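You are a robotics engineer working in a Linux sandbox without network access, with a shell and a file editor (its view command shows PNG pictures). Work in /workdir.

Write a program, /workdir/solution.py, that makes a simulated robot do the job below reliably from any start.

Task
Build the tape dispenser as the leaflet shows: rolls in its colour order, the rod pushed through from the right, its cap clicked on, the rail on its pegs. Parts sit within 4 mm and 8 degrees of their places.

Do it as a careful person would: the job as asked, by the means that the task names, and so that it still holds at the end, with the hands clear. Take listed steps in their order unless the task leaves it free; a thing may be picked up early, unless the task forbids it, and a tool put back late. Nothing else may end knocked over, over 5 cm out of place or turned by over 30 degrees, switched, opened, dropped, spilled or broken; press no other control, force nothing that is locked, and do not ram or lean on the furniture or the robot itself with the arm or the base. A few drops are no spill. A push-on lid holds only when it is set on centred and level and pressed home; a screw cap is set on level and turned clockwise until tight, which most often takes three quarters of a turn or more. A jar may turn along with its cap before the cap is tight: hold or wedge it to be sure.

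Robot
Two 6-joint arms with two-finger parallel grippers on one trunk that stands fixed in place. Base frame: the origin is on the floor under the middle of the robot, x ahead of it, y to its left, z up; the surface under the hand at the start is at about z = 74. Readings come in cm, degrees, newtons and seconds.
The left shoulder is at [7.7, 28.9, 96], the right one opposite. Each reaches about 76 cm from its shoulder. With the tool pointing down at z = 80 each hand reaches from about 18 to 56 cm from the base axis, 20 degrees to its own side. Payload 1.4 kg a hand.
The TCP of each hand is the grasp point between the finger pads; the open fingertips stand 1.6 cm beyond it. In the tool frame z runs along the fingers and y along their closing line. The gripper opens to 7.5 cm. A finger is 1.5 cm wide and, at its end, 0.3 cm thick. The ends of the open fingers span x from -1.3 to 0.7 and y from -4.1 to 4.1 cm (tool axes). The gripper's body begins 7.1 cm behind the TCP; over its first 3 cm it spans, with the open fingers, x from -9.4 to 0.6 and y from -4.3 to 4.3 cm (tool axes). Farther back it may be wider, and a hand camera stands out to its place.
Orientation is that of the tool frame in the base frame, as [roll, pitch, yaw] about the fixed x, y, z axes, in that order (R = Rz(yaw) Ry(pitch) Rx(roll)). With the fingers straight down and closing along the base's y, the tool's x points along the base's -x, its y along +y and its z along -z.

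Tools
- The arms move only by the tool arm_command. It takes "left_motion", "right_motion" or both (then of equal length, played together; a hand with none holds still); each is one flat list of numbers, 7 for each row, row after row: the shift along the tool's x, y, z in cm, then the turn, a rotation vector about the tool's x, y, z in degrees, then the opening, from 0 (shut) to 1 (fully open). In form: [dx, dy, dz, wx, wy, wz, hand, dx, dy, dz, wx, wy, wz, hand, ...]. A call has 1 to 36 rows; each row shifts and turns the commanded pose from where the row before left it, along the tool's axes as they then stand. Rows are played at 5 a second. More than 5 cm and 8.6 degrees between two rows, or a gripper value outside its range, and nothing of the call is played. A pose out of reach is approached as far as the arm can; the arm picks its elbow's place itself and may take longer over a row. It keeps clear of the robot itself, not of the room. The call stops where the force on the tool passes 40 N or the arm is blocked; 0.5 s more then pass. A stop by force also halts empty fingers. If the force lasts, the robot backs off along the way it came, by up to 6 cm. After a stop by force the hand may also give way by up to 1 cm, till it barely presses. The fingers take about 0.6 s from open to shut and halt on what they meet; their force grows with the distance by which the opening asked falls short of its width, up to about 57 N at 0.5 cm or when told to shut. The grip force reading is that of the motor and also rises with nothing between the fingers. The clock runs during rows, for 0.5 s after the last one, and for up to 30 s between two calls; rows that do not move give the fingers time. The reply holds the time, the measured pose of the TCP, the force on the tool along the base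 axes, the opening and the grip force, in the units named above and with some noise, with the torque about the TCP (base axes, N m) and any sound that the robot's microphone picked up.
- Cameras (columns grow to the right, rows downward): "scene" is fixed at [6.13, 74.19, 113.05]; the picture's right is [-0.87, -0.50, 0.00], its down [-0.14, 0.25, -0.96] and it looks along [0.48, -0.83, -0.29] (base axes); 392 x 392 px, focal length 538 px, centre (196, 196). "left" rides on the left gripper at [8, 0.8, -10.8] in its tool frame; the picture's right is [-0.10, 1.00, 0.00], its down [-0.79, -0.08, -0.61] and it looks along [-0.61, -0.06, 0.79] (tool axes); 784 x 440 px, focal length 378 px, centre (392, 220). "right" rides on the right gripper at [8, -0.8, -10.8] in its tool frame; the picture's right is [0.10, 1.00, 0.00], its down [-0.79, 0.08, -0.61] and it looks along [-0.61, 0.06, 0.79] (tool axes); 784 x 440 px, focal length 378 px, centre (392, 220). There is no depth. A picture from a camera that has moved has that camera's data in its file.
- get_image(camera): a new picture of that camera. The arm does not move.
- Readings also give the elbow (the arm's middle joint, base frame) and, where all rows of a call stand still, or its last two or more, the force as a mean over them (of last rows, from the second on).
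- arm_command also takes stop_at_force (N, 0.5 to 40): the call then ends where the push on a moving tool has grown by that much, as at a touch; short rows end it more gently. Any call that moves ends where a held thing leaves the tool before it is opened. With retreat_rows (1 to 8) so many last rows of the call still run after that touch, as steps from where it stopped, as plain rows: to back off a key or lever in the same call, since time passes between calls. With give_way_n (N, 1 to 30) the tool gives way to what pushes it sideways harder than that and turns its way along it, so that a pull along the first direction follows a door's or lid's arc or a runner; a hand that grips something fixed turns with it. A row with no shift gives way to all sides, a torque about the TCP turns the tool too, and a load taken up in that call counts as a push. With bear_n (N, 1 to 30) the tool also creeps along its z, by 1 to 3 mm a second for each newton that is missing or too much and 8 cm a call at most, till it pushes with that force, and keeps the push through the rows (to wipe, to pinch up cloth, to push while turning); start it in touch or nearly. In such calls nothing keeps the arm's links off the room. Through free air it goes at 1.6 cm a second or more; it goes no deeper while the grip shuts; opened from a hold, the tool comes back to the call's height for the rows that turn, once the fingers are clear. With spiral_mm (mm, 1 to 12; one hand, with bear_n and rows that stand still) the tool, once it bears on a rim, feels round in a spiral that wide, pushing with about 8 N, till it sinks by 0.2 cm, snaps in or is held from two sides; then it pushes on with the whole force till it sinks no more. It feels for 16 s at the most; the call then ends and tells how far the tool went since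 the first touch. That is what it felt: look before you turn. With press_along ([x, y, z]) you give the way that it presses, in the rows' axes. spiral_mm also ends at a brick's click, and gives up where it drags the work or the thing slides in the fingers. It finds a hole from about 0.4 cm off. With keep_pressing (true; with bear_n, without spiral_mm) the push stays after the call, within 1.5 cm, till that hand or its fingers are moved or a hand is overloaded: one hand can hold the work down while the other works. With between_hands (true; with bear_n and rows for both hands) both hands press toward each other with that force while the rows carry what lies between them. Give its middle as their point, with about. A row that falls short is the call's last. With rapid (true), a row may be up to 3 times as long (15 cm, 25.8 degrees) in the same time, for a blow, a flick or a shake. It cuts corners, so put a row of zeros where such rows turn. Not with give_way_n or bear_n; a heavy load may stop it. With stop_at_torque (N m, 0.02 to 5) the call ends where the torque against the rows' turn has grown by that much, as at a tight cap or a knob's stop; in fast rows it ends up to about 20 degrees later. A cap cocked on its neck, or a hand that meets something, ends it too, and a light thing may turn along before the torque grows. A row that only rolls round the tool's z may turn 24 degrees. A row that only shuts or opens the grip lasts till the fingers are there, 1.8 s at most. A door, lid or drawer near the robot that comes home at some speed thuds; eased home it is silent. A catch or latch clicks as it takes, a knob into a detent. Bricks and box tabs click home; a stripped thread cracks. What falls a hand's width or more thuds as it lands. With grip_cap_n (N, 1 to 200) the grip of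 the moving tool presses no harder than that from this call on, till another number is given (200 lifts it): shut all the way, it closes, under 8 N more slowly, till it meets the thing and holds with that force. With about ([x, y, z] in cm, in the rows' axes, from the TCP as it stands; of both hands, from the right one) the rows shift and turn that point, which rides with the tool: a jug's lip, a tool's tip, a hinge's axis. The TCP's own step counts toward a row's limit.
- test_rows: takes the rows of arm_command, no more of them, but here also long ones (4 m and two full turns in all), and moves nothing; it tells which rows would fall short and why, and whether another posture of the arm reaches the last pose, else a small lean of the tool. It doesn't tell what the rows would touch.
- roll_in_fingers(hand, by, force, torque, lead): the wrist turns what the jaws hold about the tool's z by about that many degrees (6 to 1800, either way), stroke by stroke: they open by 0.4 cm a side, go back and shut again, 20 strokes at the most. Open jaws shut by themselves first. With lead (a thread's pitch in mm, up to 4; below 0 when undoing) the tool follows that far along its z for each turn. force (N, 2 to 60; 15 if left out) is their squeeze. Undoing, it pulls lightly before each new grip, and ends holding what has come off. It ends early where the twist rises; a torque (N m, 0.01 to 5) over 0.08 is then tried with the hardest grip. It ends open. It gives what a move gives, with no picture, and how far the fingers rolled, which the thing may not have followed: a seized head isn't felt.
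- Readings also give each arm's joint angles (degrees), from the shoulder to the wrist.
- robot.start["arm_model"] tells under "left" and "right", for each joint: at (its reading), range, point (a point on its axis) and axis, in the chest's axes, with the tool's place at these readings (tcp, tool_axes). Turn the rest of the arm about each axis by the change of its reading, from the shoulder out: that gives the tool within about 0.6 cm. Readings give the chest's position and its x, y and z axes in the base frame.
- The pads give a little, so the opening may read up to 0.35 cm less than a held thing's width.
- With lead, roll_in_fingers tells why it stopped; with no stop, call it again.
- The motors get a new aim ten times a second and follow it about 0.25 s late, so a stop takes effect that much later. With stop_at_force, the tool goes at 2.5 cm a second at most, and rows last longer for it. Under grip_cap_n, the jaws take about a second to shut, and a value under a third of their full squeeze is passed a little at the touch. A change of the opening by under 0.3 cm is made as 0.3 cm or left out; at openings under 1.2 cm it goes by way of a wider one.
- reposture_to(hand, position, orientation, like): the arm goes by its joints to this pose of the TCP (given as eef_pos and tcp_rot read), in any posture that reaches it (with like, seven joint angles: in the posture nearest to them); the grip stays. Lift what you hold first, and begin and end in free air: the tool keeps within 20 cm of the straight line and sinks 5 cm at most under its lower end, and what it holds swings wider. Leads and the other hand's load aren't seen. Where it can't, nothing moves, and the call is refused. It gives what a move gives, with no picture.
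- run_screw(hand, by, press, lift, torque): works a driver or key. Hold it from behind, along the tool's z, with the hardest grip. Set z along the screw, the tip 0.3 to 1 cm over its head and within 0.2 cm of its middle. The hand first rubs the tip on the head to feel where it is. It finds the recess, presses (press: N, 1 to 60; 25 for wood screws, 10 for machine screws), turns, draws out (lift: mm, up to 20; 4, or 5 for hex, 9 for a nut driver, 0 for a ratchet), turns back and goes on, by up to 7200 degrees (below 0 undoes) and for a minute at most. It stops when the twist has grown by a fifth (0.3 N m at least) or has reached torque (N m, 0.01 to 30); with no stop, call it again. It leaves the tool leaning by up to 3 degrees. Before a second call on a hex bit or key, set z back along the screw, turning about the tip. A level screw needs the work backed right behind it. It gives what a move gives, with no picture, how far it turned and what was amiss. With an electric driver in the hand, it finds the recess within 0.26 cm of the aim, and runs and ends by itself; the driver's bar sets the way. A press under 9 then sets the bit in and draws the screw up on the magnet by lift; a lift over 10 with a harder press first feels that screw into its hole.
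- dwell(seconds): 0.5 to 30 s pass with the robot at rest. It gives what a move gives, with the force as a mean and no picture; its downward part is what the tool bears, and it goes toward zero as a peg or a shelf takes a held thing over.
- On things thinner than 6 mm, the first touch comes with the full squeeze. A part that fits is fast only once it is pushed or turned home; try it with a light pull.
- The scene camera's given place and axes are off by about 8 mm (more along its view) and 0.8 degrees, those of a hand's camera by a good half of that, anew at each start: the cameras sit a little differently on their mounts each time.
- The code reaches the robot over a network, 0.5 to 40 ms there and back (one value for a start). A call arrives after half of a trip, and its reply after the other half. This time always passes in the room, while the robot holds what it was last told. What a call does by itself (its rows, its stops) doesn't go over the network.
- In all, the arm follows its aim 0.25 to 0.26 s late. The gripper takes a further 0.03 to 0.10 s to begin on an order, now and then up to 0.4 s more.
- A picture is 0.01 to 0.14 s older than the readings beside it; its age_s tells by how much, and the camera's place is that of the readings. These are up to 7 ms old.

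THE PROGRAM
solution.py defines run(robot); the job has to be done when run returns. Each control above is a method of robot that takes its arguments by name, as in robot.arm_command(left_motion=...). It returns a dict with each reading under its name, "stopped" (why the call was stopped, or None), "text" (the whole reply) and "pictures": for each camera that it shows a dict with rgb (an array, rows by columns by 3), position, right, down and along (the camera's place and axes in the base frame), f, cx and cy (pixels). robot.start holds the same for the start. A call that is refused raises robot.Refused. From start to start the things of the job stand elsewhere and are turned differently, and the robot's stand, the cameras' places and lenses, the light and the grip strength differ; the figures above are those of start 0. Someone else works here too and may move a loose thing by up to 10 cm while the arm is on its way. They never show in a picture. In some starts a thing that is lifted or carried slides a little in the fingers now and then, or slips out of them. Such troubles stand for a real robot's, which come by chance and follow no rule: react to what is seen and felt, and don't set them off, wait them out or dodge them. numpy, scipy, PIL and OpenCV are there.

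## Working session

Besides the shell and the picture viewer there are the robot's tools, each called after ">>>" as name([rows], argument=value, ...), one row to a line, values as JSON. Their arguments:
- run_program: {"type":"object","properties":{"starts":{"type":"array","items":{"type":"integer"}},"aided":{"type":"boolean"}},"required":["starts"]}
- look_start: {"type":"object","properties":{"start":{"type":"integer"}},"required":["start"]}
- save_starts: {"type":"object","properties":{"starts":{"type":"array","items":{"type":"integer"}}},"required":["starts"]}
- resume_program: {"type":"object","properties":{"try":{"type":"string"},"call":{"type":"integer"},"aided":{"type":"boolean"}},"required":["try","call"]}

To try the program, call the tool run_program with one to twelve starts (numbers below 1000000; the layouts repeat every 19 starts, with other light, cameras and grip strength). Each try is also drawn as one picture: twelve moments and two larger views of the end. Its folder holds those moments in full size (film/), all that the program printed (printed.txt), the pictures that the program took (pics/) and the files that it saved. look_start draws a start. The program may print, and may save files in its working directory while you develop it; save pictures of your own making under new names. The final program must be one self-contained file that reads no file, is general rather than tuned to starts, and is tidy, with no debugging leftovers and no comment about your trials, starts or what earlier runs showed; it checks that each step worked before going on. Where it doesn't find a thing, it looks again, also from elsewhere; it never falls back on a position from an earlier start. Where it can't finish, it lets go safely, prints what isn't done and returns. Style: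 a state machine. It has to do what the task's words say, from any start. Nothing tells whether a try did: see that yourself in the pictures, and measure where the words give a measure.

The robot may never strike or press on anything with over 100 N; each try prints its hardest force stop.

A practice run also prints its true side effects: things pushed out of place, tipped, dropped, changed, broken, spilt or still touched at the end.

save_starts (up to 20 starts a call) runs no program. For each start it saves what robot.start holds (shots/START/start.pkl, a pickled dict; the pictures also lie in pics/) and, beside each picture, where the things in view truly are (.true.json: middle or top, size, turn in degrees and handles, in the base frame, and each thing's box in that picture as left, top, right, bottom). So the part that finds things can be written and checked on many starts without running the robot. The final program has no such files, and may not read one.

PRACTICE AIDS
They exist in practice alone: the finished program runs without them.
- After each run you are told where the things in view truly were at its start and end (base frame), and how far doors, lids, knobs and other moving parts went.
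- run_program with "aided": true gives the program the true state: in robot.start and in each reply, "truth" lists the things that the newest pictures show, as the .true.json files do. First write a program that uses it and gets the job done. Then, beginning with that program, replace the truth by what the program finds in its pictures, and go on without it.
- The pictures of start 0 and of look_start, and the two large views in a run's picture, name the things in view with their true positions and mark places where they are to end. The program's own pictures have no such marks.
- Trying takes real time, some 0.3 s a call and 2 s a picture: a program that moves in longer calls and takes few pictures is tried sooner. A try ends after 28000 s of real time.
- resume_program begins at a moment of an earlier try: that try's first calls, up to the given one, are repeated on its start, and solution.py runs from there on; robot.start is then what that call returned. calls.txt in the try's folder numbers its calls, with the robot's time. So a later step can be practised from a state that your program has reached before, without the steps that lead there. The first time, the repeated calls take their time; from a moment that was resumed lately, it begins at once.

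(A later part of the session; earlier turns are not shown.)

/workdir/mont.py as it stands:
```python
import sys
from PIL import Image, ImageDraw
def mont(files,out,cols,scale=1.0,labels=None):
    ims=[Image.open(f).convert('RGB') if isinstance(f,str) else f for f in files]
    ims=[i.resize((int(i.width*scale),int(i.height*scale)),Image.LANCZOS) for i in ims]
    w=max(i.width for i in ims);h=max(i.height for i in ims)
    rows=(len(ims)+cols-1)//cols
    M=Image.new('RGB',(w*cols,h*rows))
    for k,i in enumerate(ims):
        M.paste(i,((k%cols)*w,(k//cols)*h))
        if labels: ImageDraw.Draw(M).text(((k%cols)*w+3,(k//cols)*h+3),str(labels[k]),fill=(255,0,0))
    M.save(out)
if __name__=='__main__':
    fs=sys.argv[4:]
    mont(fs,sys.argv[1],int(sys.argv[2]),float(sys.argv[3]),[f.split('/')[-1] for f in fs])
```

>>> run_program(starts=[604,610,611,612,613,614,615,616,617,618,619,620])

```text
start 604: the program ran to its end; ended at 1105 s after 621 calls; force stops 0; side effects: none; picture: runs/116_start604/film.png
truly, at the start (base frame, cm): dispenser base middle [37.6, 13.8, 76.8], turned 99.0 degrees; divider middle [40.2, 51.6, 78.5], turned -90.0 degrees; divider middle [40.2, 47.6, 78.5], turned -90.0 degrees; divider middle [40.2, 43.6, 78.5], turned -90.0 degrees; divider middle [40.2, 39.6, 78.5], turned -90.0 degrees; divider middle [40.2, 35.6, 78.5], turned -90.0 degrees; divider middle [40.2, 31.6, 78.5], turned -90.0 degrees; washi tape middle [26.8, -14.1, 77.2], turned 179.0 degrees; washi tape middle [26.8, -25.3, 77.2], turned 179.0 degrees; washi tape middle [26.8, -2.9, 77.2], turned 179.0 degrees; washi tape middle [26.8, -19.7, 77.2], turned 179.0 degrees; washi tape middle [26.8, -8.5, 77.2], turned 179.0 degrees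; dispenser rod middle [44.8, -13.6, 76.2], turned -93.0 degrees; front rail middle [21.2, 14.3, 76.3], turned -63.0 degrees; end cap middle [27.2, 35.6, 76.2], turned -90.0 degrees; blue project board middle [32.2, 13.1, 75.1], turned -90.0 degrees
truly, at the end (base frame, cm): dispenser base middle [37.5, 3.0, 76.8], turned -95.0 degrees; divider middle [39.4, 11.3, 80.0], turned 85.0 degrees; divider middle [39.2, 7.9, 80.0], turned 85.0 degrees; divider middle [38.9, 4.6, 80.0], turned 85.0 degrees; divider middle [38.7, 1.2, 80.0], turned 85.0 degrees; divider middle [38.3, -2.2, 80.0], turned 85.0 degrees; divider middle [38.0, -5.5, 80.0], turned -95.0 degrees; washi tape middle [39.3, 9.4, 79.8], turned -5.0 degrees; washi tape middle [39.0, 6.4, 79.8], turned -5.0 degrees; washi tape middle [38.7, 3.1, 79.8], turned -5.0 degrees; washi tape middle [38.5, -0.3, 79.8], turned -5.0 degrees; washi tape middle [38.2, -3.7, 79.8], turned -5.0 degrees; dispenser rod middle [38.8, 2.5, 79.8], turned -5.0 degrees; front rail middle [34.0, 3.3, 79.0], turned -95.0 degrees; end cap middle [39.7, 12.7, 79.8], turned 175.0 degrees; folded teal t-shirt middle [49.6, -48.2, 77.1], turned -89.0 degrees
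The dispenser is built.

start 610: the program ran to its end; ended at 1126 s after 625 calls; force stops 0; side effects: none; picture: runs/116_start610/film.png
truly, at the start (base frame, cm): dispenser base middle [42.4, 16.4, 76.8], turned -110.0 degrees; divider middle [40.0, 52.1, 78.5], turned -90.0 degrees; divider middle [40.0, 48.1, 78.5], turned -90.0 degrees; divider middle [40.0, 44.1, 78.5], turned -90.0 degrees; divider middle [40.0, 40.1, 78.5], turned -90.0 degrees; divider middle [40.0, 36.1, 78.5], turned -90.0 degrees; divider middle [40.0, 32.1, 78.5], turned -90.0 degrees; washi tape middle [26.4, -13.6, 77.2], turned -180.0 degrees; washi tape middle [26.4, -24.8, 77.2], turned -180.0 degrees; washi tape middle [26.4, -2.4, 77.2], turned -180.0 degrees; washi tape middle [26.4, -19.2, 77.2], turned -180.0 degrees; washi tape middle [26.4, -8.0, 77.2], turned -180.0 degrees; dispenser rod middle [44.4, -13.1, 76.2], turned -98.0 degrees; front rail middle [26.1, 11.8, 76.3], turned 60.0 degrees; end cap middle [27.0, 36.1, 76.2], turned -90.0 degrees; blue project board middle [32.0, 13.6, 75.1], turned -90.0 degrees
truly, at the end (base frame, cm): dispenser base middle [37.0, 2.3, 76.8], turned -95.0 degrees; divider middle [38.9, 10.7, 80.0], turned 85.0 degrees; divider middle [38.6, 7.2, 80.0], turned 85.0 degrees; divider middle [38.3, 3.9, 80.0], turned 85.0 degrees; divider middle [38.0, 0.5, 80.0], turned 85.0 degrees; divider middle [37.7, -2.9, 80.0], turned 85.0 degrees; divider middle [37.4, -6.2, 80.0], turned 85.0 degrees; washi tape middle [38.7, 8.8, 79.8], turned -5.0 degrees; washi tape middle [38.5, 5.6, 79.8], turned 175.0 degrees; washi tape middle [38.2, 2.4, 79.8], turned -5.0 degrees; washi tape middle [37.9, -1.0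, 79.8], turned 175.0 degrees; washi tape middle [37.6, -4.4, 79.8], turned -5.0 degrees; dispenser rod middle [38.2, 1.8, 79.8], turned -5.0 degrees; front rail middle [33.4, 2.6, 79.0], turned -95.0 degrees; end cap middle [39.0, 12.1, 79.8], turned 175.0 degrees; blue project board middle [32.0, 13.6, 75.1], turned -90.0 degrees
set_roll: the yellow roll does not go between its dividers
The dispenser is built.

start 611: the program ran to its end; ended at 1128 s after 454 calls; force stops 0; side effects: none; picture: runs/116_start611/film.png
truly, at the start (base frame, cm): dispenser base middle [36.9, -11.3, 76.8], turned -90.0 degrees; divider middle [41.7, 36.0, 78.5], turned -90.0 degrees; divider middle [41.6, 32.0, 78.5], turned -90.0 degrees; divider middle [41.6, 28.0, 78.5], turned -90.0 degrees; divider middle [41.6, 24.0, 78.5], turned -90.0 degrees; divider middle [41.5, 20.0, 78.5], turned -90.0 degrees; divider middle [41.5, 16.0, 78.5], turned -90.0 degrees; washi tape middle [27.7, -29.6, 77.2], turned 175.0 degrees; washi tape middle [27.6, -40.8, 77.2], turned 175.0 degrees; washi tape middle [27.8, -18.4, 77.2], turned 175.0 degrees; washi tape middle [27.7, -35.2, 77.2], turned 175.0 degrees; washi tape middle [27.7, -24.0, 77.2], turned 175.0 degrees; dispenser rod middle [45.7, -29.3, 76.2], turned -92.0 degrees; front rail middle [24.0, 4.9, 76.3], turned -59.0 degrees; end cap middle [28.5, 20.1, 76.2], turned -90.0 degrees; blue project board middle [33.4, -2.5, 75.1], turned -90.0 degrees
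truly, at the end (base frame, cm): dispenser base middle [37.7, 2.8, 76.8], turned -95.0 degrees; divider middle [41.7, 36.0, 78.5], turned -90.0 degrees; divider middle [34.6, 31.6, 77.6], turned -127.0 degrees; divider middle [39.0, 4.3, 80.0], turned -95.0 degrees; divider middle [38.7, 1.1, 80.0], turned -95.0 degrees; divider middle [38.4, -2.4, 80.0], turned -95.0 degrees; divider middle [38.1, -5.8, 80.0], turned -96.0 degrees; washi tape middle [27.7, -29.6, 77.2], turned -180.0 degrees; washi tape middle [27.6, -40.8, 77.2], turned -180.0 degrees; washi tape middle [27.8, -18.4, 77.2], turned -180.0 degrees; washi tape middle [27.7, -35.2, 77.2], turned -180.0 degrees; washi tape middle [27.7, -24.0, 77.2], turned -180.0 degrees; dispenser rod middle [45.7, -29.3, 76.2], turned -90.0 degrees; front rail middle [24.0, 4.9, 76.3], turned -59.0 degrees; end cap middle [28.5, 20.1, 76.2], turned -90.0 degrees; folded teal t-shirt middle [49.6, -63.2, 77.1], turned -89.0 degrees
place_base: the base is not in the fingers
set_divider: the left arm was stopped on its way: stopped in row 19 (left hand): the held thing left the tool; the commanded pose is now the measured one
survey: the divider is not to be seen
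survey: the divider is not to be seen
survey: the divider is not to be seen
survey: the divider is not to be seen
survey: the divider is not to be seen
survey: the divider is not to be seen
Not done: the pink roll is not built in; the yellow roll is not built in; the green roll is not built in; the blue roll is not built in; the purple roll is not built in; the rod is not built in; the cap is not built in; the divider is not built in; the rail is not built in; the rod is not home; the cap is not clicked on.

start 612: the program ran to its end; ended at 1558 s after 768 calls; force stops 0; side effects: none; picture: runs/116_start612/film.png
truly, at the start (base frame, cm): dispenser base middle [53.1, 7.2, 76.8], turned 103.0 degrees; divider middle [49.4, 46.9, 78.5], turned -90.0 degrees; divider middle [49.4, 42.9, 78.5], turned -90.0 degrees; divider middle [49.5, 38.9, 78.5], turned -90.0 degrees; divider middle [49.5, 34.9, 78.5], turned -90.0 degrees; divider middle [49.5, 30.9, 78.5], turned -90.0 degrees; divider middle [49.6, 26.9, 78.5], turned -90.0 degrees; washi tape middle [36.4, -18.9, 77.2], turned 178.0 degrees; washi tape middle [36.5, -30.1, 77.2], turned 178.0 degrees; washi tape middle [36.4, -7.7, 77.2], turned 178.0 degrees; washi tape middle [36.5, -24.5, 77.2], turned 178.0 degrees; washi tape middle [36.4, -13.3, 77.2], turned 178.0 degrees; dispenser rod middle [54.4, -18.2, 76.2], turned -98.0 degrees; front rail middle [35.0, 18.8, 76.3], turned -69.0 degrees; end cap middle [36.5, 30.8, 76.2], turned -90.0 degrees; blue project board middle [41.7, 8.4, 75.1], turned -90.0 degrees
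truly, at the end (base frame, cm): dispenser base middle [27.6, 3.4, 76.8], turned -94.0 degrees; divider middle [29.4, 11.8, 80.0], turned 86.0 degrees; divider middle [29.2, 8.4, 80.0], turned 86.0 degrees; divider middle [29.0, 5.1, 80.0], turned 86.0 degrees; divider middle [28.7, 1.6, 80.0], turned 86.0 degrees; divider middle [28.5, -1.8, 80.0], turned -94.0 degrees; divider middle [28.2, -5.0, 80.0], turned -94.0 degrees; washi tape middle [29.3, 9.9, 79.8], turned -4.0 degrees; dispenser rod middle [28.9, 3.0, 79.8], turned 175.0 degrees; front rail middle [37.6, 19.6, 75.5], turned -69.0 degrees; end cap middle [29.7, 13.2, 79.8], turned 0.0 degrees; blue project board middle [41.8, 8.5, 75.1], turned -89.0 degrees; folded teal t-shirt middle [59.6, -53.2, 77.1], turned -89.0 degrees; folded teal t-shirt middle [59.9, -52.8, 75.0], turned -91.0 degrees
place_base: the base is not in the fingers
place_base: the base is not where it was
set_rail: the left arm was stopped on its way: stopped in row 5 (left hand): the held thing left the tool; the commanded pose is now the measured one
set_rail: there is no way to carry the rail
set_rail: there is no way to carry the rail
set_rail: there is no way to carry the rail
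set_rail: there is no way to carry the rail
set_rail: there is no way to carry the rail
set_rail: there is no way to carry the rail
Not done: the rail is not built in.

start 613: the program ran to its end; ended at 1020 s after 593 calls; force stops 0; side effects: none; picture: runs/116_start613/film.png
truly, at the start (base frame, cm): dispenser base middle [49.4, 2.8, 76.8], turned -178.0 degrees; divider middle [49.0, 33.1, 78.5], turned -89.0 degrees; divider middle [49.1, 29.1, 78.5], turned -89.0 degrees; divider middle [49.2, 25.1, 78.5], turned -89.0 degrees; divider middle [49.2, 21.1, 78.5], turned -89.0 degrees; divider middle [49.3, 17.1, 78.5], turned -89.0 degrees; divider middle [49.4, 13.1, 78.5], turned -89.0 degrees; washi tape middle [36.8, -32.9, 77.2], turned -175.0 degrees; washi tape middle [37.0, -44.0, 77.2], turned -175.0 degrees; washi tape middle [36.6, -21.7, 77.2], turned -175.0 degrees; washi tape middle [36.9, -38.4, 77.2], turned -175.0 degrees; washi tape middle [36.7, -27.3, 77.2], turned -175.0 degrees; dispenser rod middle [54.8, -32.0, 76.2], turned -94.0 degrees; front rail middle [32.9, -9.7, 76.3], turned -89.0 degrees; end cap middle [36.3, 16.8, 76.2], turned -89.0 degrees; blue project board middle [41.7, -5.5, 75.1], turned -89.0 degrees
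truly, at the end (base frame, cm): dispenser base middle [30.7, 2.3, 76.8], turned -93.0 degrees; divider middle [32.4, 10.7, 80.0], turned 86.0 degrees; divider middle [32.2, 7.3, 80.0], turned -93.0 degrees; divider middle [32.0, 3.9, 80.0], turned -93.0 degrees; divider middle [31.8, 0.5, 80.0], turned -93.0 degrees; divider middle [31.6, -2.9, 80.0], turned -93.0 degrees; divider middle [31.4, -6.3, 80.0], turned -94.0 degrees; washi tape middle [32.3, 8.8, 79.8], turned -3.0 degrees; washi tape middle [32.0, 5.6, 79.8], turned -3.0 degrees; washi tape middle [31.9, 2.4, 79.8], turned -3.0 degrees; washi tape middle [31.7, -1.0, 79.8], turned -3.0 degrees; washi tape middle [31.5, -4.4, 79.8], turned 176.0 degrees; dispenser rod middle [32.0, 1.8, 79.8], turned 176.0 degrees; front rail middle [27.1, 2.6, 79.0], turned -93.0 degrees; end cap middle [32.6, 12.0, 79.8], turned -3.0 degrees; blue project board middle [41.8, -5.5, 75.1], turned -89.0 degrees
The dispenser is built.

start 614: the program ran to its end; ended at 1137 s after 611 calls; force stops 0; side effects: none; picture: runs/116_start614/film.png
truly, at the start (base frame, cm): dispenser base middle [37.6, 14.1, 76.8], turned -144.0 degrees; divider middle [41.3, 46.6, 78.5], turned -90.0 degrees; divider middle [41.3, 42.6, 78.5], turned -90.0 degrees; divider middle [41.3, 38.6, 78.5], turned -90.0 degrees; divider middle [41.2, 34.6, 78.5], turned -90.0 degrees; divider middle [41.2, 30.6, 78.5], turned -90.0 degrees; divider middle [41.2, 26.6, 78.5], turned -90.0 degrees; washi tape middle [27.3, -19.0, 77.2], turned -178.0 degrees; washi tape middle [27.2, -30.2, 77.2], turned -178.0 degrees; washi tape middle [27.4, -7.8, 77.2], turned -178.0 degrees; washi tape middle [27.3, -24.6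, 77.2], turned -178.0 degrees; washi tape middle [27.4, -13.4, 77.2], turned -178.0 degrees; dispenser rod middle [45.3, -18.6, 76.2], turned -93.0 degrees; front rail middle [22.9, 21.3, 76.3], turned -99.0 degrees; end cap middle [28.2, 30.7, 76.2], turned -90.0 degrees; blue project board middle [33.0, 8.2, 75.1], turned -90.0 degrees
truly, at the end (base frame, cm): dispenser base middle [38.5, 1.9, 76.8], turned -95.0 degrees; divider middle [40.4, 10.3, 80.0], turned 85.0 degrees; divider middle [40.2, 6.9, 80.0], turned 85.0 degrees; divider middle [39.9, 3.5, 80.0], turned 85.0 degrees; divider middle [39.5, 0.1, 80.0], turned 85.0 degrees; divider middle [39.2, -3.2, 80.0], turned -95.0 degrees; divider middle [38.9, -6.7, 80.0], turned -95.0 degrees; washi tape middle [40.2, 8.8, 79.8], turned -5.0 degrees; washi tape middle [39.9, 5.4, 79.8], turned -5.0 degrees; washi tape middle [39.7, 2.0, 79.8], turned -5.0 degrees; washi tape middle [39.4, -1.4, 79.8], turned -5.0 degrees; washi tape middle [39.1, -4.7, 79.8], turned -5.0 degrees; dispenser rod middle [39.7, 1.4, 79.8], turned -5.0 degrees; front rail middle [34.9, 2.3, 79.0], turned -95.0 degrees; end cap middle [40.6, 11.6, 79.8], turned -5.0 degrees; folded teal t-shirt middle [49.6, -53.2, 77.1], turned -89.0 degrees
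set_roll: the right arm was stopped on its way: stopped in row 12 (right hand): the held thing left the tool; the commanded pose is now the measured one
The dispenser is built.

start 615: the program ran to its end; ended at 909 s after 543 calls; force stops 0; side effects: none; picture: runs/116_start615/film.png
truly, at the start (base frame, cm): dispenser base middle [38.0, -2.9, 76.8], turned -90.0 degrees; divider middle [40.5, 34.1, 78.5], turned -90.0 degrees; divider middle [40.5, 30.1, 78.5], turned -90.0 degrees; divider middle [40.5, 26.1, 78.5], turned -90.0 degrees; divider middle [40.6, 22.1, 78.5], turned -90.0 degrees; divider middle [40.6, 18.1, 78.5], turned -90.0 degrees; divider middle [40.6, 14.1, 78.5], turned -90.0 degrees; washi tape middle [27.4, -31.7, 77.2], turned -180.0 degrees; washi tape middle [27.4, -42.9, 77.2], turned -180.0 degrees; washi tape middle [27.3, -20.5, 77.2], turned -180.0 degrees; washi tape middle [27.4, -37.3, 77.2], turned -180.0 degrees; washi tape middle [27.3, -26.1, 77.2], turned -180.0 degrees; dispenser rod middle [45.4, -31.1, 76.2], turned -91.0 degrees; front rail middle [29.2, -2.7, 76.3], turned 92.0 degrees; end cap middle [27.6, 18.0, 76.2], turned -90.0 degrees; blue project board middle [32.7, -4.5, 75.1], turned -90.0 degrees
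truly, at the end (base frame, cm): dispenser base middle [30.5, 2.6, 76.8], turned -93.0 degrees; divider middle [32.1, 11.0, 80.0], turned 87.0 degrees; divider middle [32.0, 7.7, 80.0], turned -93.0 degrees; divider middle [31.8, 4.2, 80.0], turned -93.0 degrees; divider middle [31.6, 0.9, 80.0], turned -93.0 degrees; divider middle [31.5, -2.5, 80.0], turned -93.0 degrees; divider middle [31.3, -5.9, 80.0], turned -93.0 degrees; washi tape middle [32.0, 9.3, 79.8], turned -3.0 degrees; washi tape middle [31.9, 6.0, 79.8], turned 177.0 degrees; washi tape middle [31.7, 2.6, 79.8], turned 177.0 degrees; washi tape middle [31.5, -0.8, 79.8], turned -3.0 degrees; washi tape middle [31.4, -4.1, 79.8], turned -3.0 degrees; dispenser rod middle [31.8, 2.1, 79.8], turned -3.0 degrees; front rail middle [26.9, 2.8, 79.0], turned 87.0 degrees; end cap middle [32.3, 12.4, 79.8], turned -2.0 degrees; blue project board middle [32.7, -4.4, 75.1], turned -90.0 degrees
The dispenser is built.

start 616: the program ran to its end; ended at 1051 s after 624 calls; force stops 0; side effects: none; picture: runs/116_start616/film.png
truly, at the start (base frame, cm): dispenser base middle [34.9, 4.6, 76.8], turned 97.0 degrees; divider middle [39.3, 38.8, 78.5], turned -88.0 degrees; divider middle [39.4, 34.8, 78.5], turned -88.0 degrees; divider middle [39.5, 30.8, 78.5], turned -88.0 degrees; divider middle [39.6, 26.8, 78.5], turned -88.0 degrees; divider middle [39.7, 22.8, 78.5], turned -88.0 degrees; divider middle [39.8, 18.8, 78.5], turned -88.0 degrees; washi tape middle [27.5, -27.2, 77.2], turned -177.0 degrees; washi tape middle [27.8, -38.4, 77.2], turned -177.0 degrees; washi tape middle [27.2, -16.0, 77.2], turned -177.0 degrees; washi tape middle [27.7, -32.8,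 77.2], turned -177.0 degrees; washi tape middle [27.4, -21.6, 77.2], turned -177.0 degrees; dispenser rod middle [45.5, -26.2, 76.2], turned -90.0 degrees; front rail middle [21.7, 11.1, 76.3], turned 61.0 degrees; end cap middle [26.7, 22.5, 76.2], turned -88.0 degrees; blue project board middle [32.3, 0.1, 75.1], turned -88.0 degrees
truly, at the end (base frame, cm): dispenser base middle [33.9, 4.2, 76.8], turned -94.0 degrees; divider middle [35.7, 12.6, 80.0], turned 86.0 degrees; divider middle [35.4, 9.2, 80.0], turned 86.0 degrees; divider middle [35.2, 5.8, 80.0], turned -94.0 degrees; divider middle [35.0, 2.4, 80.0], turned -94.0 degrees; divider middle [34.7, -1.0, 80.0], turned -94.0 degrees; divider middle [34.5, -4.4, 80.0], turned -94.0 degrees; washi tape middle [35.5, 10.9, 79.8], turned -4.0 degrees; washi tape middle [35.3, 7.5, 79.8], turned -4.0 degrees; washi tape middle [35.1, 4.3, 79.8], turned 176.0 degrees; washi tape middle [34.8, 0.9, 79.8], turned 176.0 degrees; washi tape middle [34.6, -2.5, 79.8], turned -4.0 degrees; dispenser rod middle [35.1, 3.7, 79.8], turned -4.0 degrees; front rail middle [30.3, 4.4, 79.0], turned 86.0 degrees; end cap middle [35.9, 13.9, 79.8], turned 176.0 degrees; folded teal t-shirt middle [49.6, -63.2, 77.1], turned -89.0 degrees
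The dispenser is built.

start 617: the program ran to its end; ended at 947 s after 573 calls; force stops 0; side effects: none; picture: runs/116_start617/film.png
truly, at the start (base frame, cm): dispenser base middle [44.4, 1.4, 76.8], turned -131.0 degrees; divider middle [45.8, 38.9, 78.5], turned -89.0 degrees; divider middle [45.8, 34.9, 78.5], turned -89.0 degrees; divider middle [45.8, 30.9, 78.5], turned -89.0 degrees; divider middle [45.9, 26.9, 78.5], turned -89.0 degrees; divider middle [45.9, 22.9, 78.5], turned -89.0 degrees; divider middle [46.0, 18.9, 78.5], turned -89.0 degrees; washi tape middle [32.9, -27.0, 77.2], turned -180.0 degrees; washi tape middle [33.1, -38.2, 77.2], turned -180.0 degrees; washi tape middle [32.8, -15.8, 77.2], turned -180.0 degrees; washi tape middle [33.0, -32.6, 77.2], turned -180.0 degrees; washi tape middle [32.9, -21.4, 77.2], turned -180.0 degrees; dispenser rod middle [50.9, -26.3, 76.2], turned -93.0 degrees; front rail middle [27.4, 3.7, 76.3], turned 122.0 degrees; end cap middle [32.9, 22.7, 76.2], turned -89.0 degrees; blue project board middle [38.2, 0.3, 75.1], turned -89.0 degrees
truly, at the end (base frame, cm): dispenser base middle [32.5, 3.6, 76.8], turned -94.0 degrees; divider middle [34.4, 11.9, 80.0], turned 85.0 degrees; divider middle [34.1, 8.6, 80.0], turned 86.0 degrees; divider middle [33.8, 5.2, 80.0], turned 86.0 degrees; divider middle [33.7, 1.8, 80.0], turned -95.0 degrees; divider middle [33.3, -1.6, 80.0], turned -94.0 degrees; divider middle [33.1, -5.0, 80.0], turned -94.0 degrees; washi tape middle [34.2, 10.1, 79.8], turned 176.0 degrees; washi tape middle [34.0, 6.8, 79.8], turned -4.0 degrees; washi tape middle [33.7, 3.7, 79.8], turned 176.0 degrees; washi tape middle [33.5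, 0.2, 79.8], turned 176.0 degrees; washi tape middle [33.3, -3.1, 79.8], turned 176.0 degrees; dispenser rod middle [33.8, 3.0, 79.8], turned -5.0 degrees; front rail middle [29.0, 3.9, 79.0], turned 86.0 degrees; end cap middle [34.6, 13.3, 79.8], turned -5.0 degrees; folded teal t-shirt middle [54.6, -58.2, 77.1], turned -89.0 degrees
The dispenser is built.

start 618: the program ran to its end; ended at 965 s after 545 calls; force stops 0; side effects: none; picture: runs/116_start618/film.png
truly, at the start (base frame, cm): dispenser base middle [47.5, 2.9, 76.8], turned 99.0 degrees; divider middle [44.1, 39.9, 78.5], turned -90.0 degrees; divider middle [44.1, 35.9, 78.5], turned -90.0 degrees; divider middle [44.1, 31.9, 78.5], turned -90.0 degrees; divider middle [44.1, 27.9, 78.5], turned -90.0 degrees; divider middle [44.1, 23.9, 78.5], turned -90.0 degrees; divider middle [44.1, 19.9, 78.5], turned -90.0 degrees; washi tape middle [30.7, -25.9, 77.2], turned 179.0 degrees; washi tape middle [30.7, -37.1, 77.2], turned 179.0 degrees; washi tape middle [30.7, -14.7, 77.2], turned 179.0 degrees; washi tape middle [30.7, -31.5, 77.2], turned 179.0 degrees; washi tape middle [30.7, -20.3, 77.2], turned 179.0 degrees; dispenser rod middle [48.7, -25.3, 76.2], turned -98.0 degrees; front rail middle [29.7, -7.5, 76.3], turned -11.0 degrees; end cap middle [31.1, 23.8, 76.2], turned -90.0 degrees; blue project board middle [36.1, 1.3, 75.1], turned -90.0 degrees
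truly, at the end (base frame, cm): dispenser base middle [32.0, 3.5, 76.8], turned -94.0 degrees; divider middle [33.9, 11.8, 80.0], turned 86.0 degrees; divider middle [33.6, 8.5, 80.0], turned 86.0 degrees; divider middle [33.4, 5.1, 80.0], turned -94.0 degrees; divider middle [33.1, 1.7, 80.0], turned -94.0 degrees; divider middle [32.9, -1.7, 80.0], turned -94.0 degrees; divider middle [32.6, -5.1, 80.0], turned -94.0 degrees; washi tape middle [33.7, 10.2, 79.8], turned -4.0 degrees; washi tape middle [33.5, 7.0, 79.8], turned -4.0 degrees; washi tape middle [33.2, 3.6, 79.8], turned 176.0 degrees; washi tape middle [33.0, 0.2, 79.8], turned 176.0 degrees; washi tape middle [32.8, -3.2, 79.8], turned -4.0 degrees; dispenser rod middle [33.2, 3.0, 79.8], turned -4.0 degrees; front rail middle [28.4, 3.8, 79.0], turned -94.0 degrees; end cap middle [33.9, 13.2, 79.8], turned 177.0 degrees; folded teal t-shirt middle [54.5, -58.2, 77.1], turned -89.0 degrees
The dispenser is built.

start 619: the program ran to its end; ended at 961 s after 579 calls; force stops 0; side effects: none; picture: runs/116_start619/film.png
truly, at the start (base frame, cm): dispenser base middle [38.6, 6.0, 76.8], turned -90.0 degrees; divider middle [41.3, 43.0, 78.5], turned -90.0 degrees; divider middle [41.3, 39.0, 78.5], turned -90.0 degrees; divider middle [41.3, 35.0, 78.5], turned -90.0 degrees; divider middle [41.3, 31.0, 78.5], turned -90.0 degrees; divider middle [41.3, 27.0, 78.5], turned -90.0 degrees; divider middle [41.3, 23.0, 78.5], turned -90.0 degrees; washi tape middle [27.7, -22.7, 77.2], turned -180.0 degrees; washi tape middle [27.7, -33.9, 77.2], turned -180.0 degrees; washi tape middle [27.8, -11.5, 77.2], turned -180.0 degrees; washi tape middle [27.7, -28.3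, 77.2], turned -180.0 degrees; washi tape middle [27.8, -17.1, 77.2], turned -180.0 degrees; dispenser rod middle [45.7, -22.2, 76.2], turned -91.0 degrees; front rail middle [23.0, 17.5, 76.3], turned -81.0 degrees; end cap middle [28.3, 27.0, 76.2], turned -90.0 degrees; blue project board middle [33.3, 4.5, 75.1], turned -90.0 degrees
truly, at the end (base frame, cm): dispenser base middle [32.8, 3.3, 76.8], turned -95.0 degrees; divider middle [34.8, 11.7, 80.0], turned 85.0 degrees; divider middle [34.5, 8.3, 80.0], turned 85.0 degrees; divider middle [34.2, 4.9, 80.0], turned 85.0 degrees; divider middle [33.9, 1.5, 80.0], turned -95.0 degrees; divider middle [33.6, -1.9, 80.0], turned -95.0 degrees; divider middle [33.2, -5.2, 80.0], turned -95.0 degrees; washi tape middle [34.6, 10.0, 79.8], turned 175.0 degrees; washi tape middle [34.3, 6.8, 79.8], turned 175.0 degrees; washi tape middle [34.0, 3.4, 79.8], turned -5.0 degrees; washi tape middle [33.7, 0.0, 79.8], turned -5.0 degrees; washi tape middle [33.4, -3.4, 79.8], turned 175.0 degrees; dispenser rod middle [34.1, 2.8, 79.8], turned -5.0 degrees; front rail middle [29.2, 3.7, 79.0], turned -95.0 degrees; end cap middle [35.0, 13.0, 79.8], turned -4.0 degrees; folded teal t-shirt middle [49.5, -53.2, 77.1], turned -89.0 degrees
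The dispenser is built.

start 620: the program ran to its end; ended at 933 s after 557 calls; force stops 0; side effects: none; picture: runs/116_start620/film.png
truly, at the start (base frame, cm): dispenser base middle [37.3, 4.7, 76.8], turned -23.0 degrees; divider middle [40.2, 38.1, 78.5], turned -90.0 degrees; divider middle [40.2, 34.1, 78.5], turned -90.0 degrees; divider middle [40.2, 30.1, 78.5], turned -90.0 degrees; divider middle [40.3, 26.1, 78.5], turned -90.0 degrees; divider middle [40.3, 22.1, 78.5], turned -90.0 degrees; divider middle [40.3, 18.1, 78.5], turned -90.0 degrees; washi tape middle [27.0, -27.7, 77.2], turned -178.0 degrees; washi tape middle [27.1, -38.9, 77.2], turned -178.0 degrees; washi tape middle [27.0, -16.5, 77.2], turned -178.0 degrees; washi tape middle [27.1, -33.3, 77.2], turned -178.0 degrees; washi tape middle [27.0, -22.1, 77.2], turned -178.0 degrees; dispenser rod middle [45.0, -27.1, 76.2], turned -93.0 degrees; front rail middle [21.4, -5.8, 76.3], turned -97.0 degrees; end cap middle [27.3, 22.0, 76.2], turned -90.0 degrees; blue project board middle [32.4, -0.5, 75.1], turned -90.0 degrees
truly, at the end (base frame, cm): dispenser base middle [32.7, 2.0, 76.8], turned -95.0 degrees; divider middle [34.6, 10.3, 80.0], turned 85.0 degrees; divider middle [34.3, 7.0, 80.0], turned -95.0 degrees; divider middle [34.1, 3.6, 80.0], turned -95.0 degrees; divider middle [33.8, 0.2, 80.0], turned -95.0 degrees; divider middle [33.5, -3.2, 80.0], turned -95.0 degrees; divider middle [33.2, -6.6, 80.0], turned -95.0 degrees; washi tape middle [34.4, 8.7, 79.8], turned 175.0 degrees; washi tape middle [34.2, 5.4, 79.8], turned -5.0 degrees; washi tape middle [33.9, 2.1, 79.8], turned -4.0 degrees; washi tape middle [33.6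, -1.3, 79.8], turned 175.0 degrees; washi tape middle [33.4, -4.7, 79.8], turned -5.0 degrees; dispenser rod middle [34.0, 1.4, 79.8], turned -5.0 degrees; front rail middle [29.1, 2.2, 79.0], turned -94.0 degrees; end cap middle [34.8, 11.6, 79.8], turned -5.0 degrees; folded teal t-shirt middle [49.5, -63.2, 77.1], turned -89.0 degrees
The dispenser is built.
```

```bash
cd /workdir; for r in 611 612; do ls runs/116_start$r/pics | grep png | tail -22 | paste -s; done; cd runs/116_start611/pics; A=$(ls *_left.png | tail -9 | head -4 | sed 's#^#/workdir/runs/116_start611/pics/#'); cd ../../116_start612/pics; B=$(ls *_left.png | tail -5 | head -4| sed 's#^#/workdir/runs/116_start612/pics/#'); python3 /workdir/mont.py /workdir/v/a.png 2 1.0 $A $B
```

```text
455_right.png	457_right.png	459_right.png	461_right.png	464_left.png	467_left.png	469_left.png	471_left.png	473_left.png	476_right.png	478_right.png	480_right.png	482_right.png	484_right.png	488_left.png	490_left.png	492_left.png	494_left.png	497_right.png	499_right.png	501_right.png	503_right.png
775_right.png	778_right.png	781_left.png	783_left.png	785_left.png	787_left.png	789_left.png	792_right.png	794_right.png	796_right.png	798_right.png	800_right.png	804_left.png	806_left.png	808_left.png	810_left.png	812_left.png	815_right.png	817_right.png	819_right.png	821_right.png	823_right.png
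```

View /workdir/v/a.png

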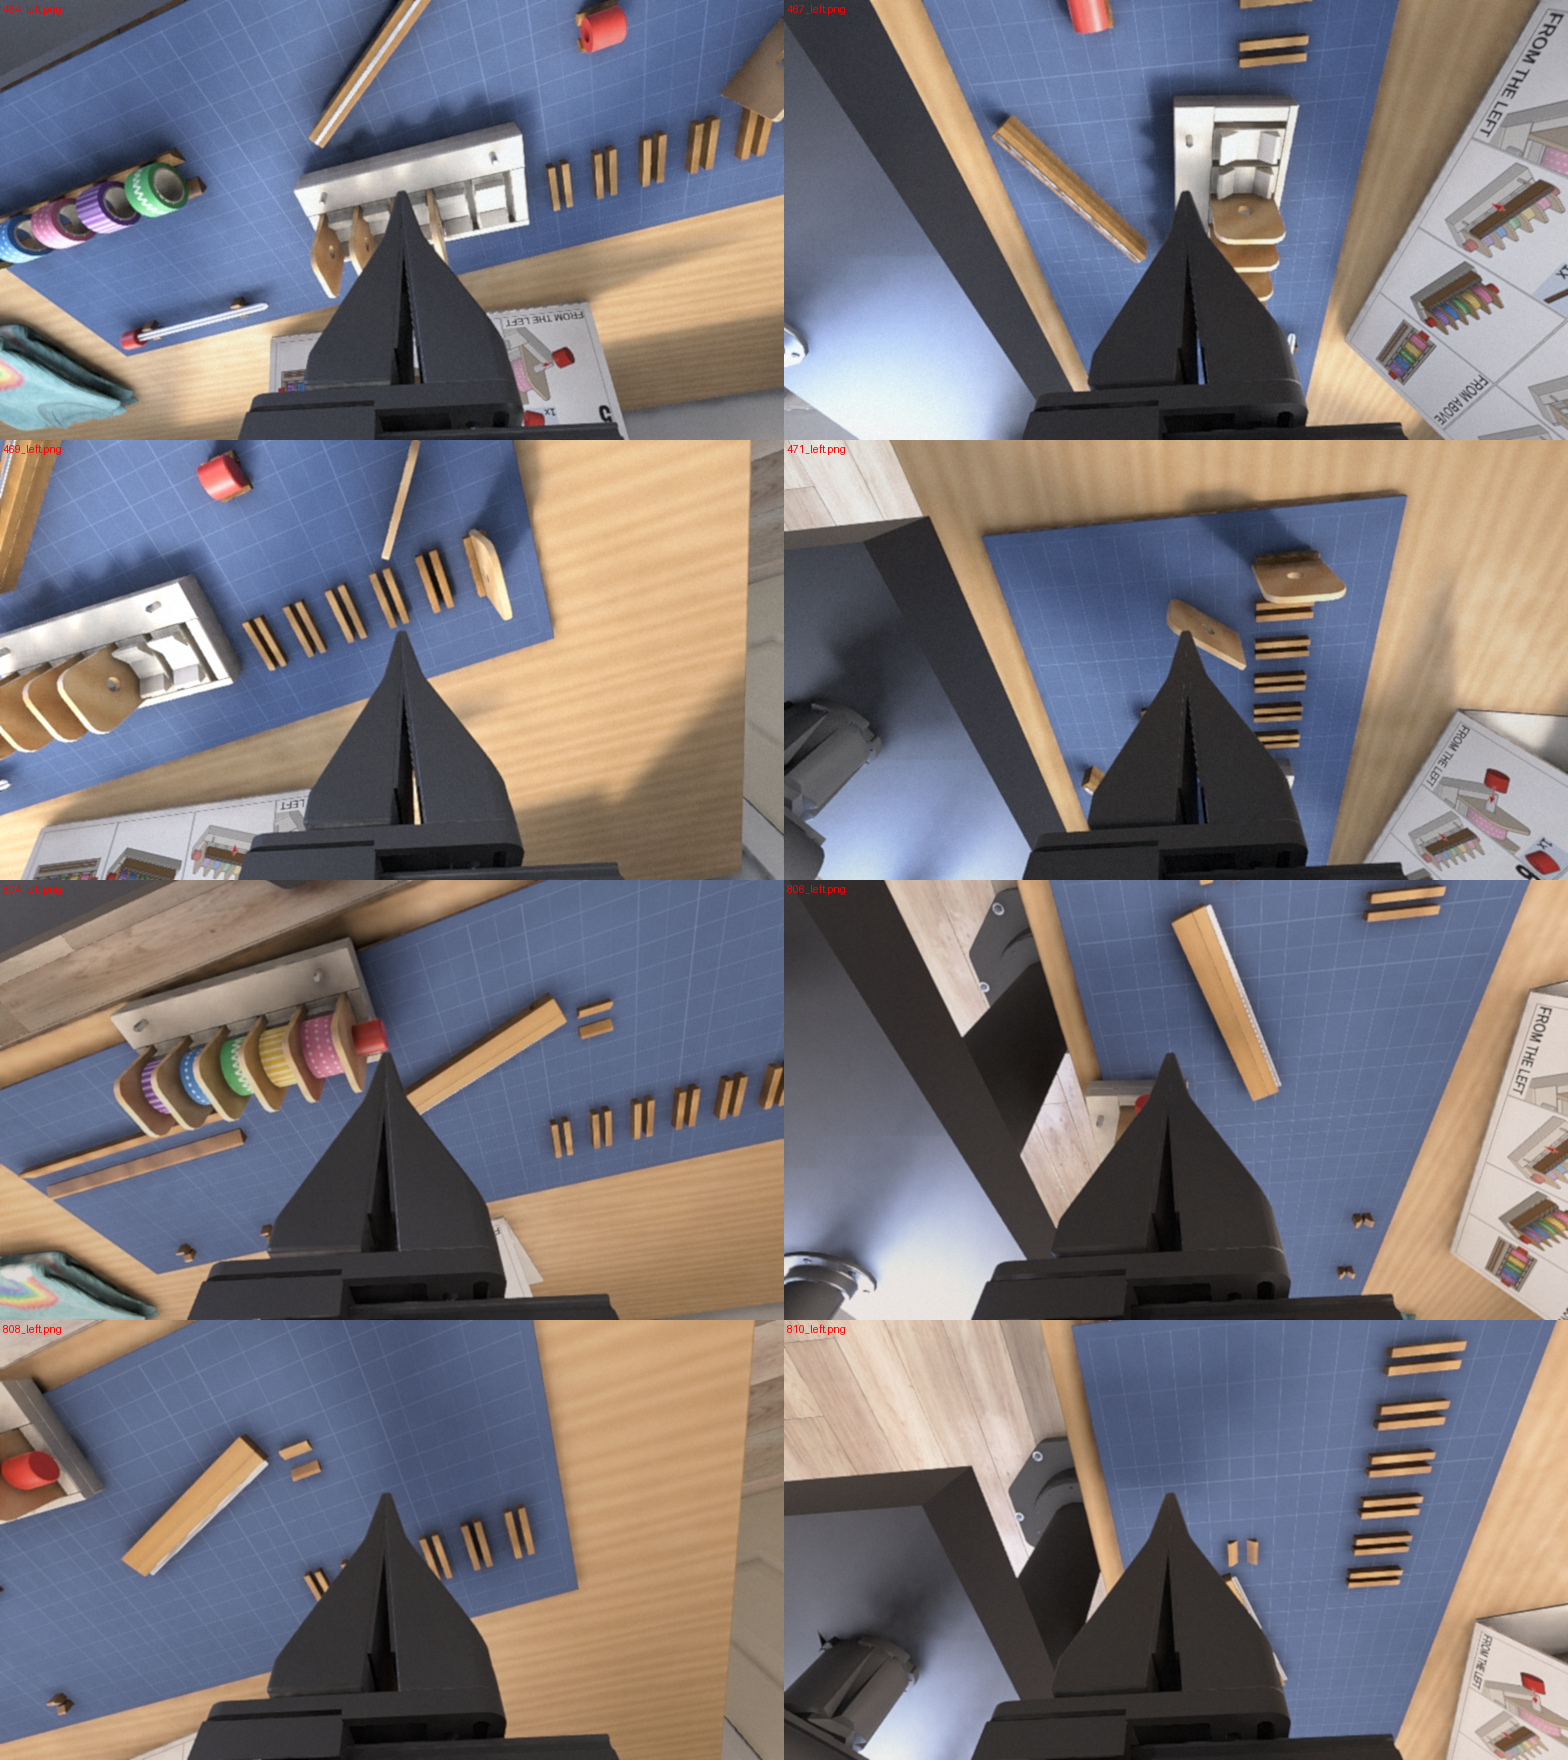

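```bash
cd /workdir && for d in runs/{06,07,08,09,10,11}*_start*; do f=$d/printed.txt; [ -f $f ] || continue; [ "$(head -1 $d/calls.txt | awk '{print ($2<5)}')" = 1 ] || continue; e=$(grep -E "left the tool|not in the fingers" $f | cut -d: -f1 | paste -s -d,); [ -n "$e" ] && echo "${d#runs/} $e :: $(tail -1 $f | cut -c1-30)"; done | awk '{printf "%s; ", $0} NR%2==0{print ""}'; echo; grep -n "BOARD\b\|^DECK\|^PEG\|^AXIS\|^TOP\|^ROLL_Z\|^CARRIED\|^SEATED\|^RAIL_SEAT\|^ALONG\|^ADRIFT\|^LEAN" src/*.py | cut -c1-200; grep -n "laid" src/*.py | cut -c1-200
```

```text
061_start59 place_base,set_roll :: Not done: the pink roll is not; 064_start82 place_base,place_base :: The dispenser is built.; 
064_start84 set_divider :: The dispenser is built.; 077_start281 place_base :: The dispenser is built.; 
078_start103 set_roll,set_rail :: The dispenser is built.; 082_start115 set_roll :: Not done: the pink roll is not; 
082_start120 set_rail :: The dispenser is built.; 086_start131 set_rail :: The dispenser is built.; 
097_start169 place_base :: The dispenser is built.; 099_start184 set_divider :: The dispenser is built.; 
110_start552 place_base,set_divider :: The dispenser is built.; 115_start604 place_base,set_roll :: Not done: the pink roll is not; 
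116_start611 place_base,set_divider :: Not done: the pink roll is not; 116_start612 place_base,set_rail :: Not done: the rail is not buil; 
116_start614 set_roll :: The dispenser is built.; 
src/b_kin.py:143:            note("BOARD", self.misfit(q, side, [true])[0], difference(self.modelled(q, side), true))  #dev
src/c_view.py:4:BOARD = np.array([17.0, 43.0])
src/c_view.py:10:    return -0.8 * (np.abs(points[..., :2]) > BOARD + 0.5).any(-1)
src/c_view.py:256:                    best, cells[k] = length, int(round(sign * (BOARD[k] - rim) / GRID))
src/e_parts.py:39:DECK, PITCH, AXIS_X, AXIS_Z, PEG_X, PEG_Y = 2.6, 3.42, 1.2, 5.12, -3.6, 7.5
src/e_parts.py:40:TOP, ROLL_Z = AXIS_Z + 3.7, 5.02
src/e_parts.py:46:LEAN, HINGE = (0.12, 0.04, 0.1, 4, 0.5, 0.5), (0, 0, -3.1)   # a divider in its slot, and the point it leans about
src/e_parts.py:48:ALONG = (0.1, 0.8, 0.02, 0, 0, 0.3)                          # a long part whose sides have been found
src/e_parts.py:51:CARRIED = (0.3, 0.3, 0.3, 1.5, 0, 1.5)                       # the rod in the other hand
src/e_parts.py:53:SEATED = (0.1, 0.2, 0.1, 1.5, 1, 0.5)                        # any other part that is in its place
src/e_parts.py:54:ADRIFT = (0.35, 0.35, 0.35, 1, 1, 1)                         # on top of that, in a picture that lacks the mat's grid
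src/g_find.py:14:        like_table = (colour == "wood") & (np.abs(behind[:, :2]) > BOARD).any(1)
src/g_find.py:39:    xs, ys = (np.arange(-half + CELL, half, CELL) for half in BOARD + margin)
src/i_hands.py:279:        bounds = BOARD + 0.5 - 4 * part.round
src/e_parts.py:123:    `laid` tells in which of its rests it is put on the bare mat.
src/e_parts.py:126:    def __init__(self, name, shape, rests, twins=(), guises=(), rack=None, laid=0):
src/e_parts.py:127:        self.name, self.shape, self.rests, self.laid = name, shape, rests, rests[laid]
src/h_scene.py:27:        self.rolls = [Part(colour + " roll", shape, ROLL_RESTS, rolled, rack=(2.4, 2.8, 1.3), laid=1)
src/h_scene.py:29:        self.rod = Part("rod", ROD, ROD_RESTS, rack=(1.0, 8.0, 1.4), laid=1)
src/h_scene.py:31:        self.dividers = [Part("divider", DIVIDER, DIVIDER_RESTS, [spin(Z, 180)], rack=(3.2, 0.9, 0.95), laid=2)
src/i_hands.py:35:        """The easiest grasp that serves where the part lies and at all the goals; failing one, it is laid down anew."""
src/i_hands.py:276:        rest = frame((part.laid[0] if rest is None else rest)[:3, :3])head: cannot open 'runs/063_start73/calls.txt' for reading: No such file or directory
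head: cannot open 'runs/063_start76/calls.txt' for reading: No such file or directory
head: cannot open 'runs/063_start80/calls.txt' for reading: No such file or directory
```

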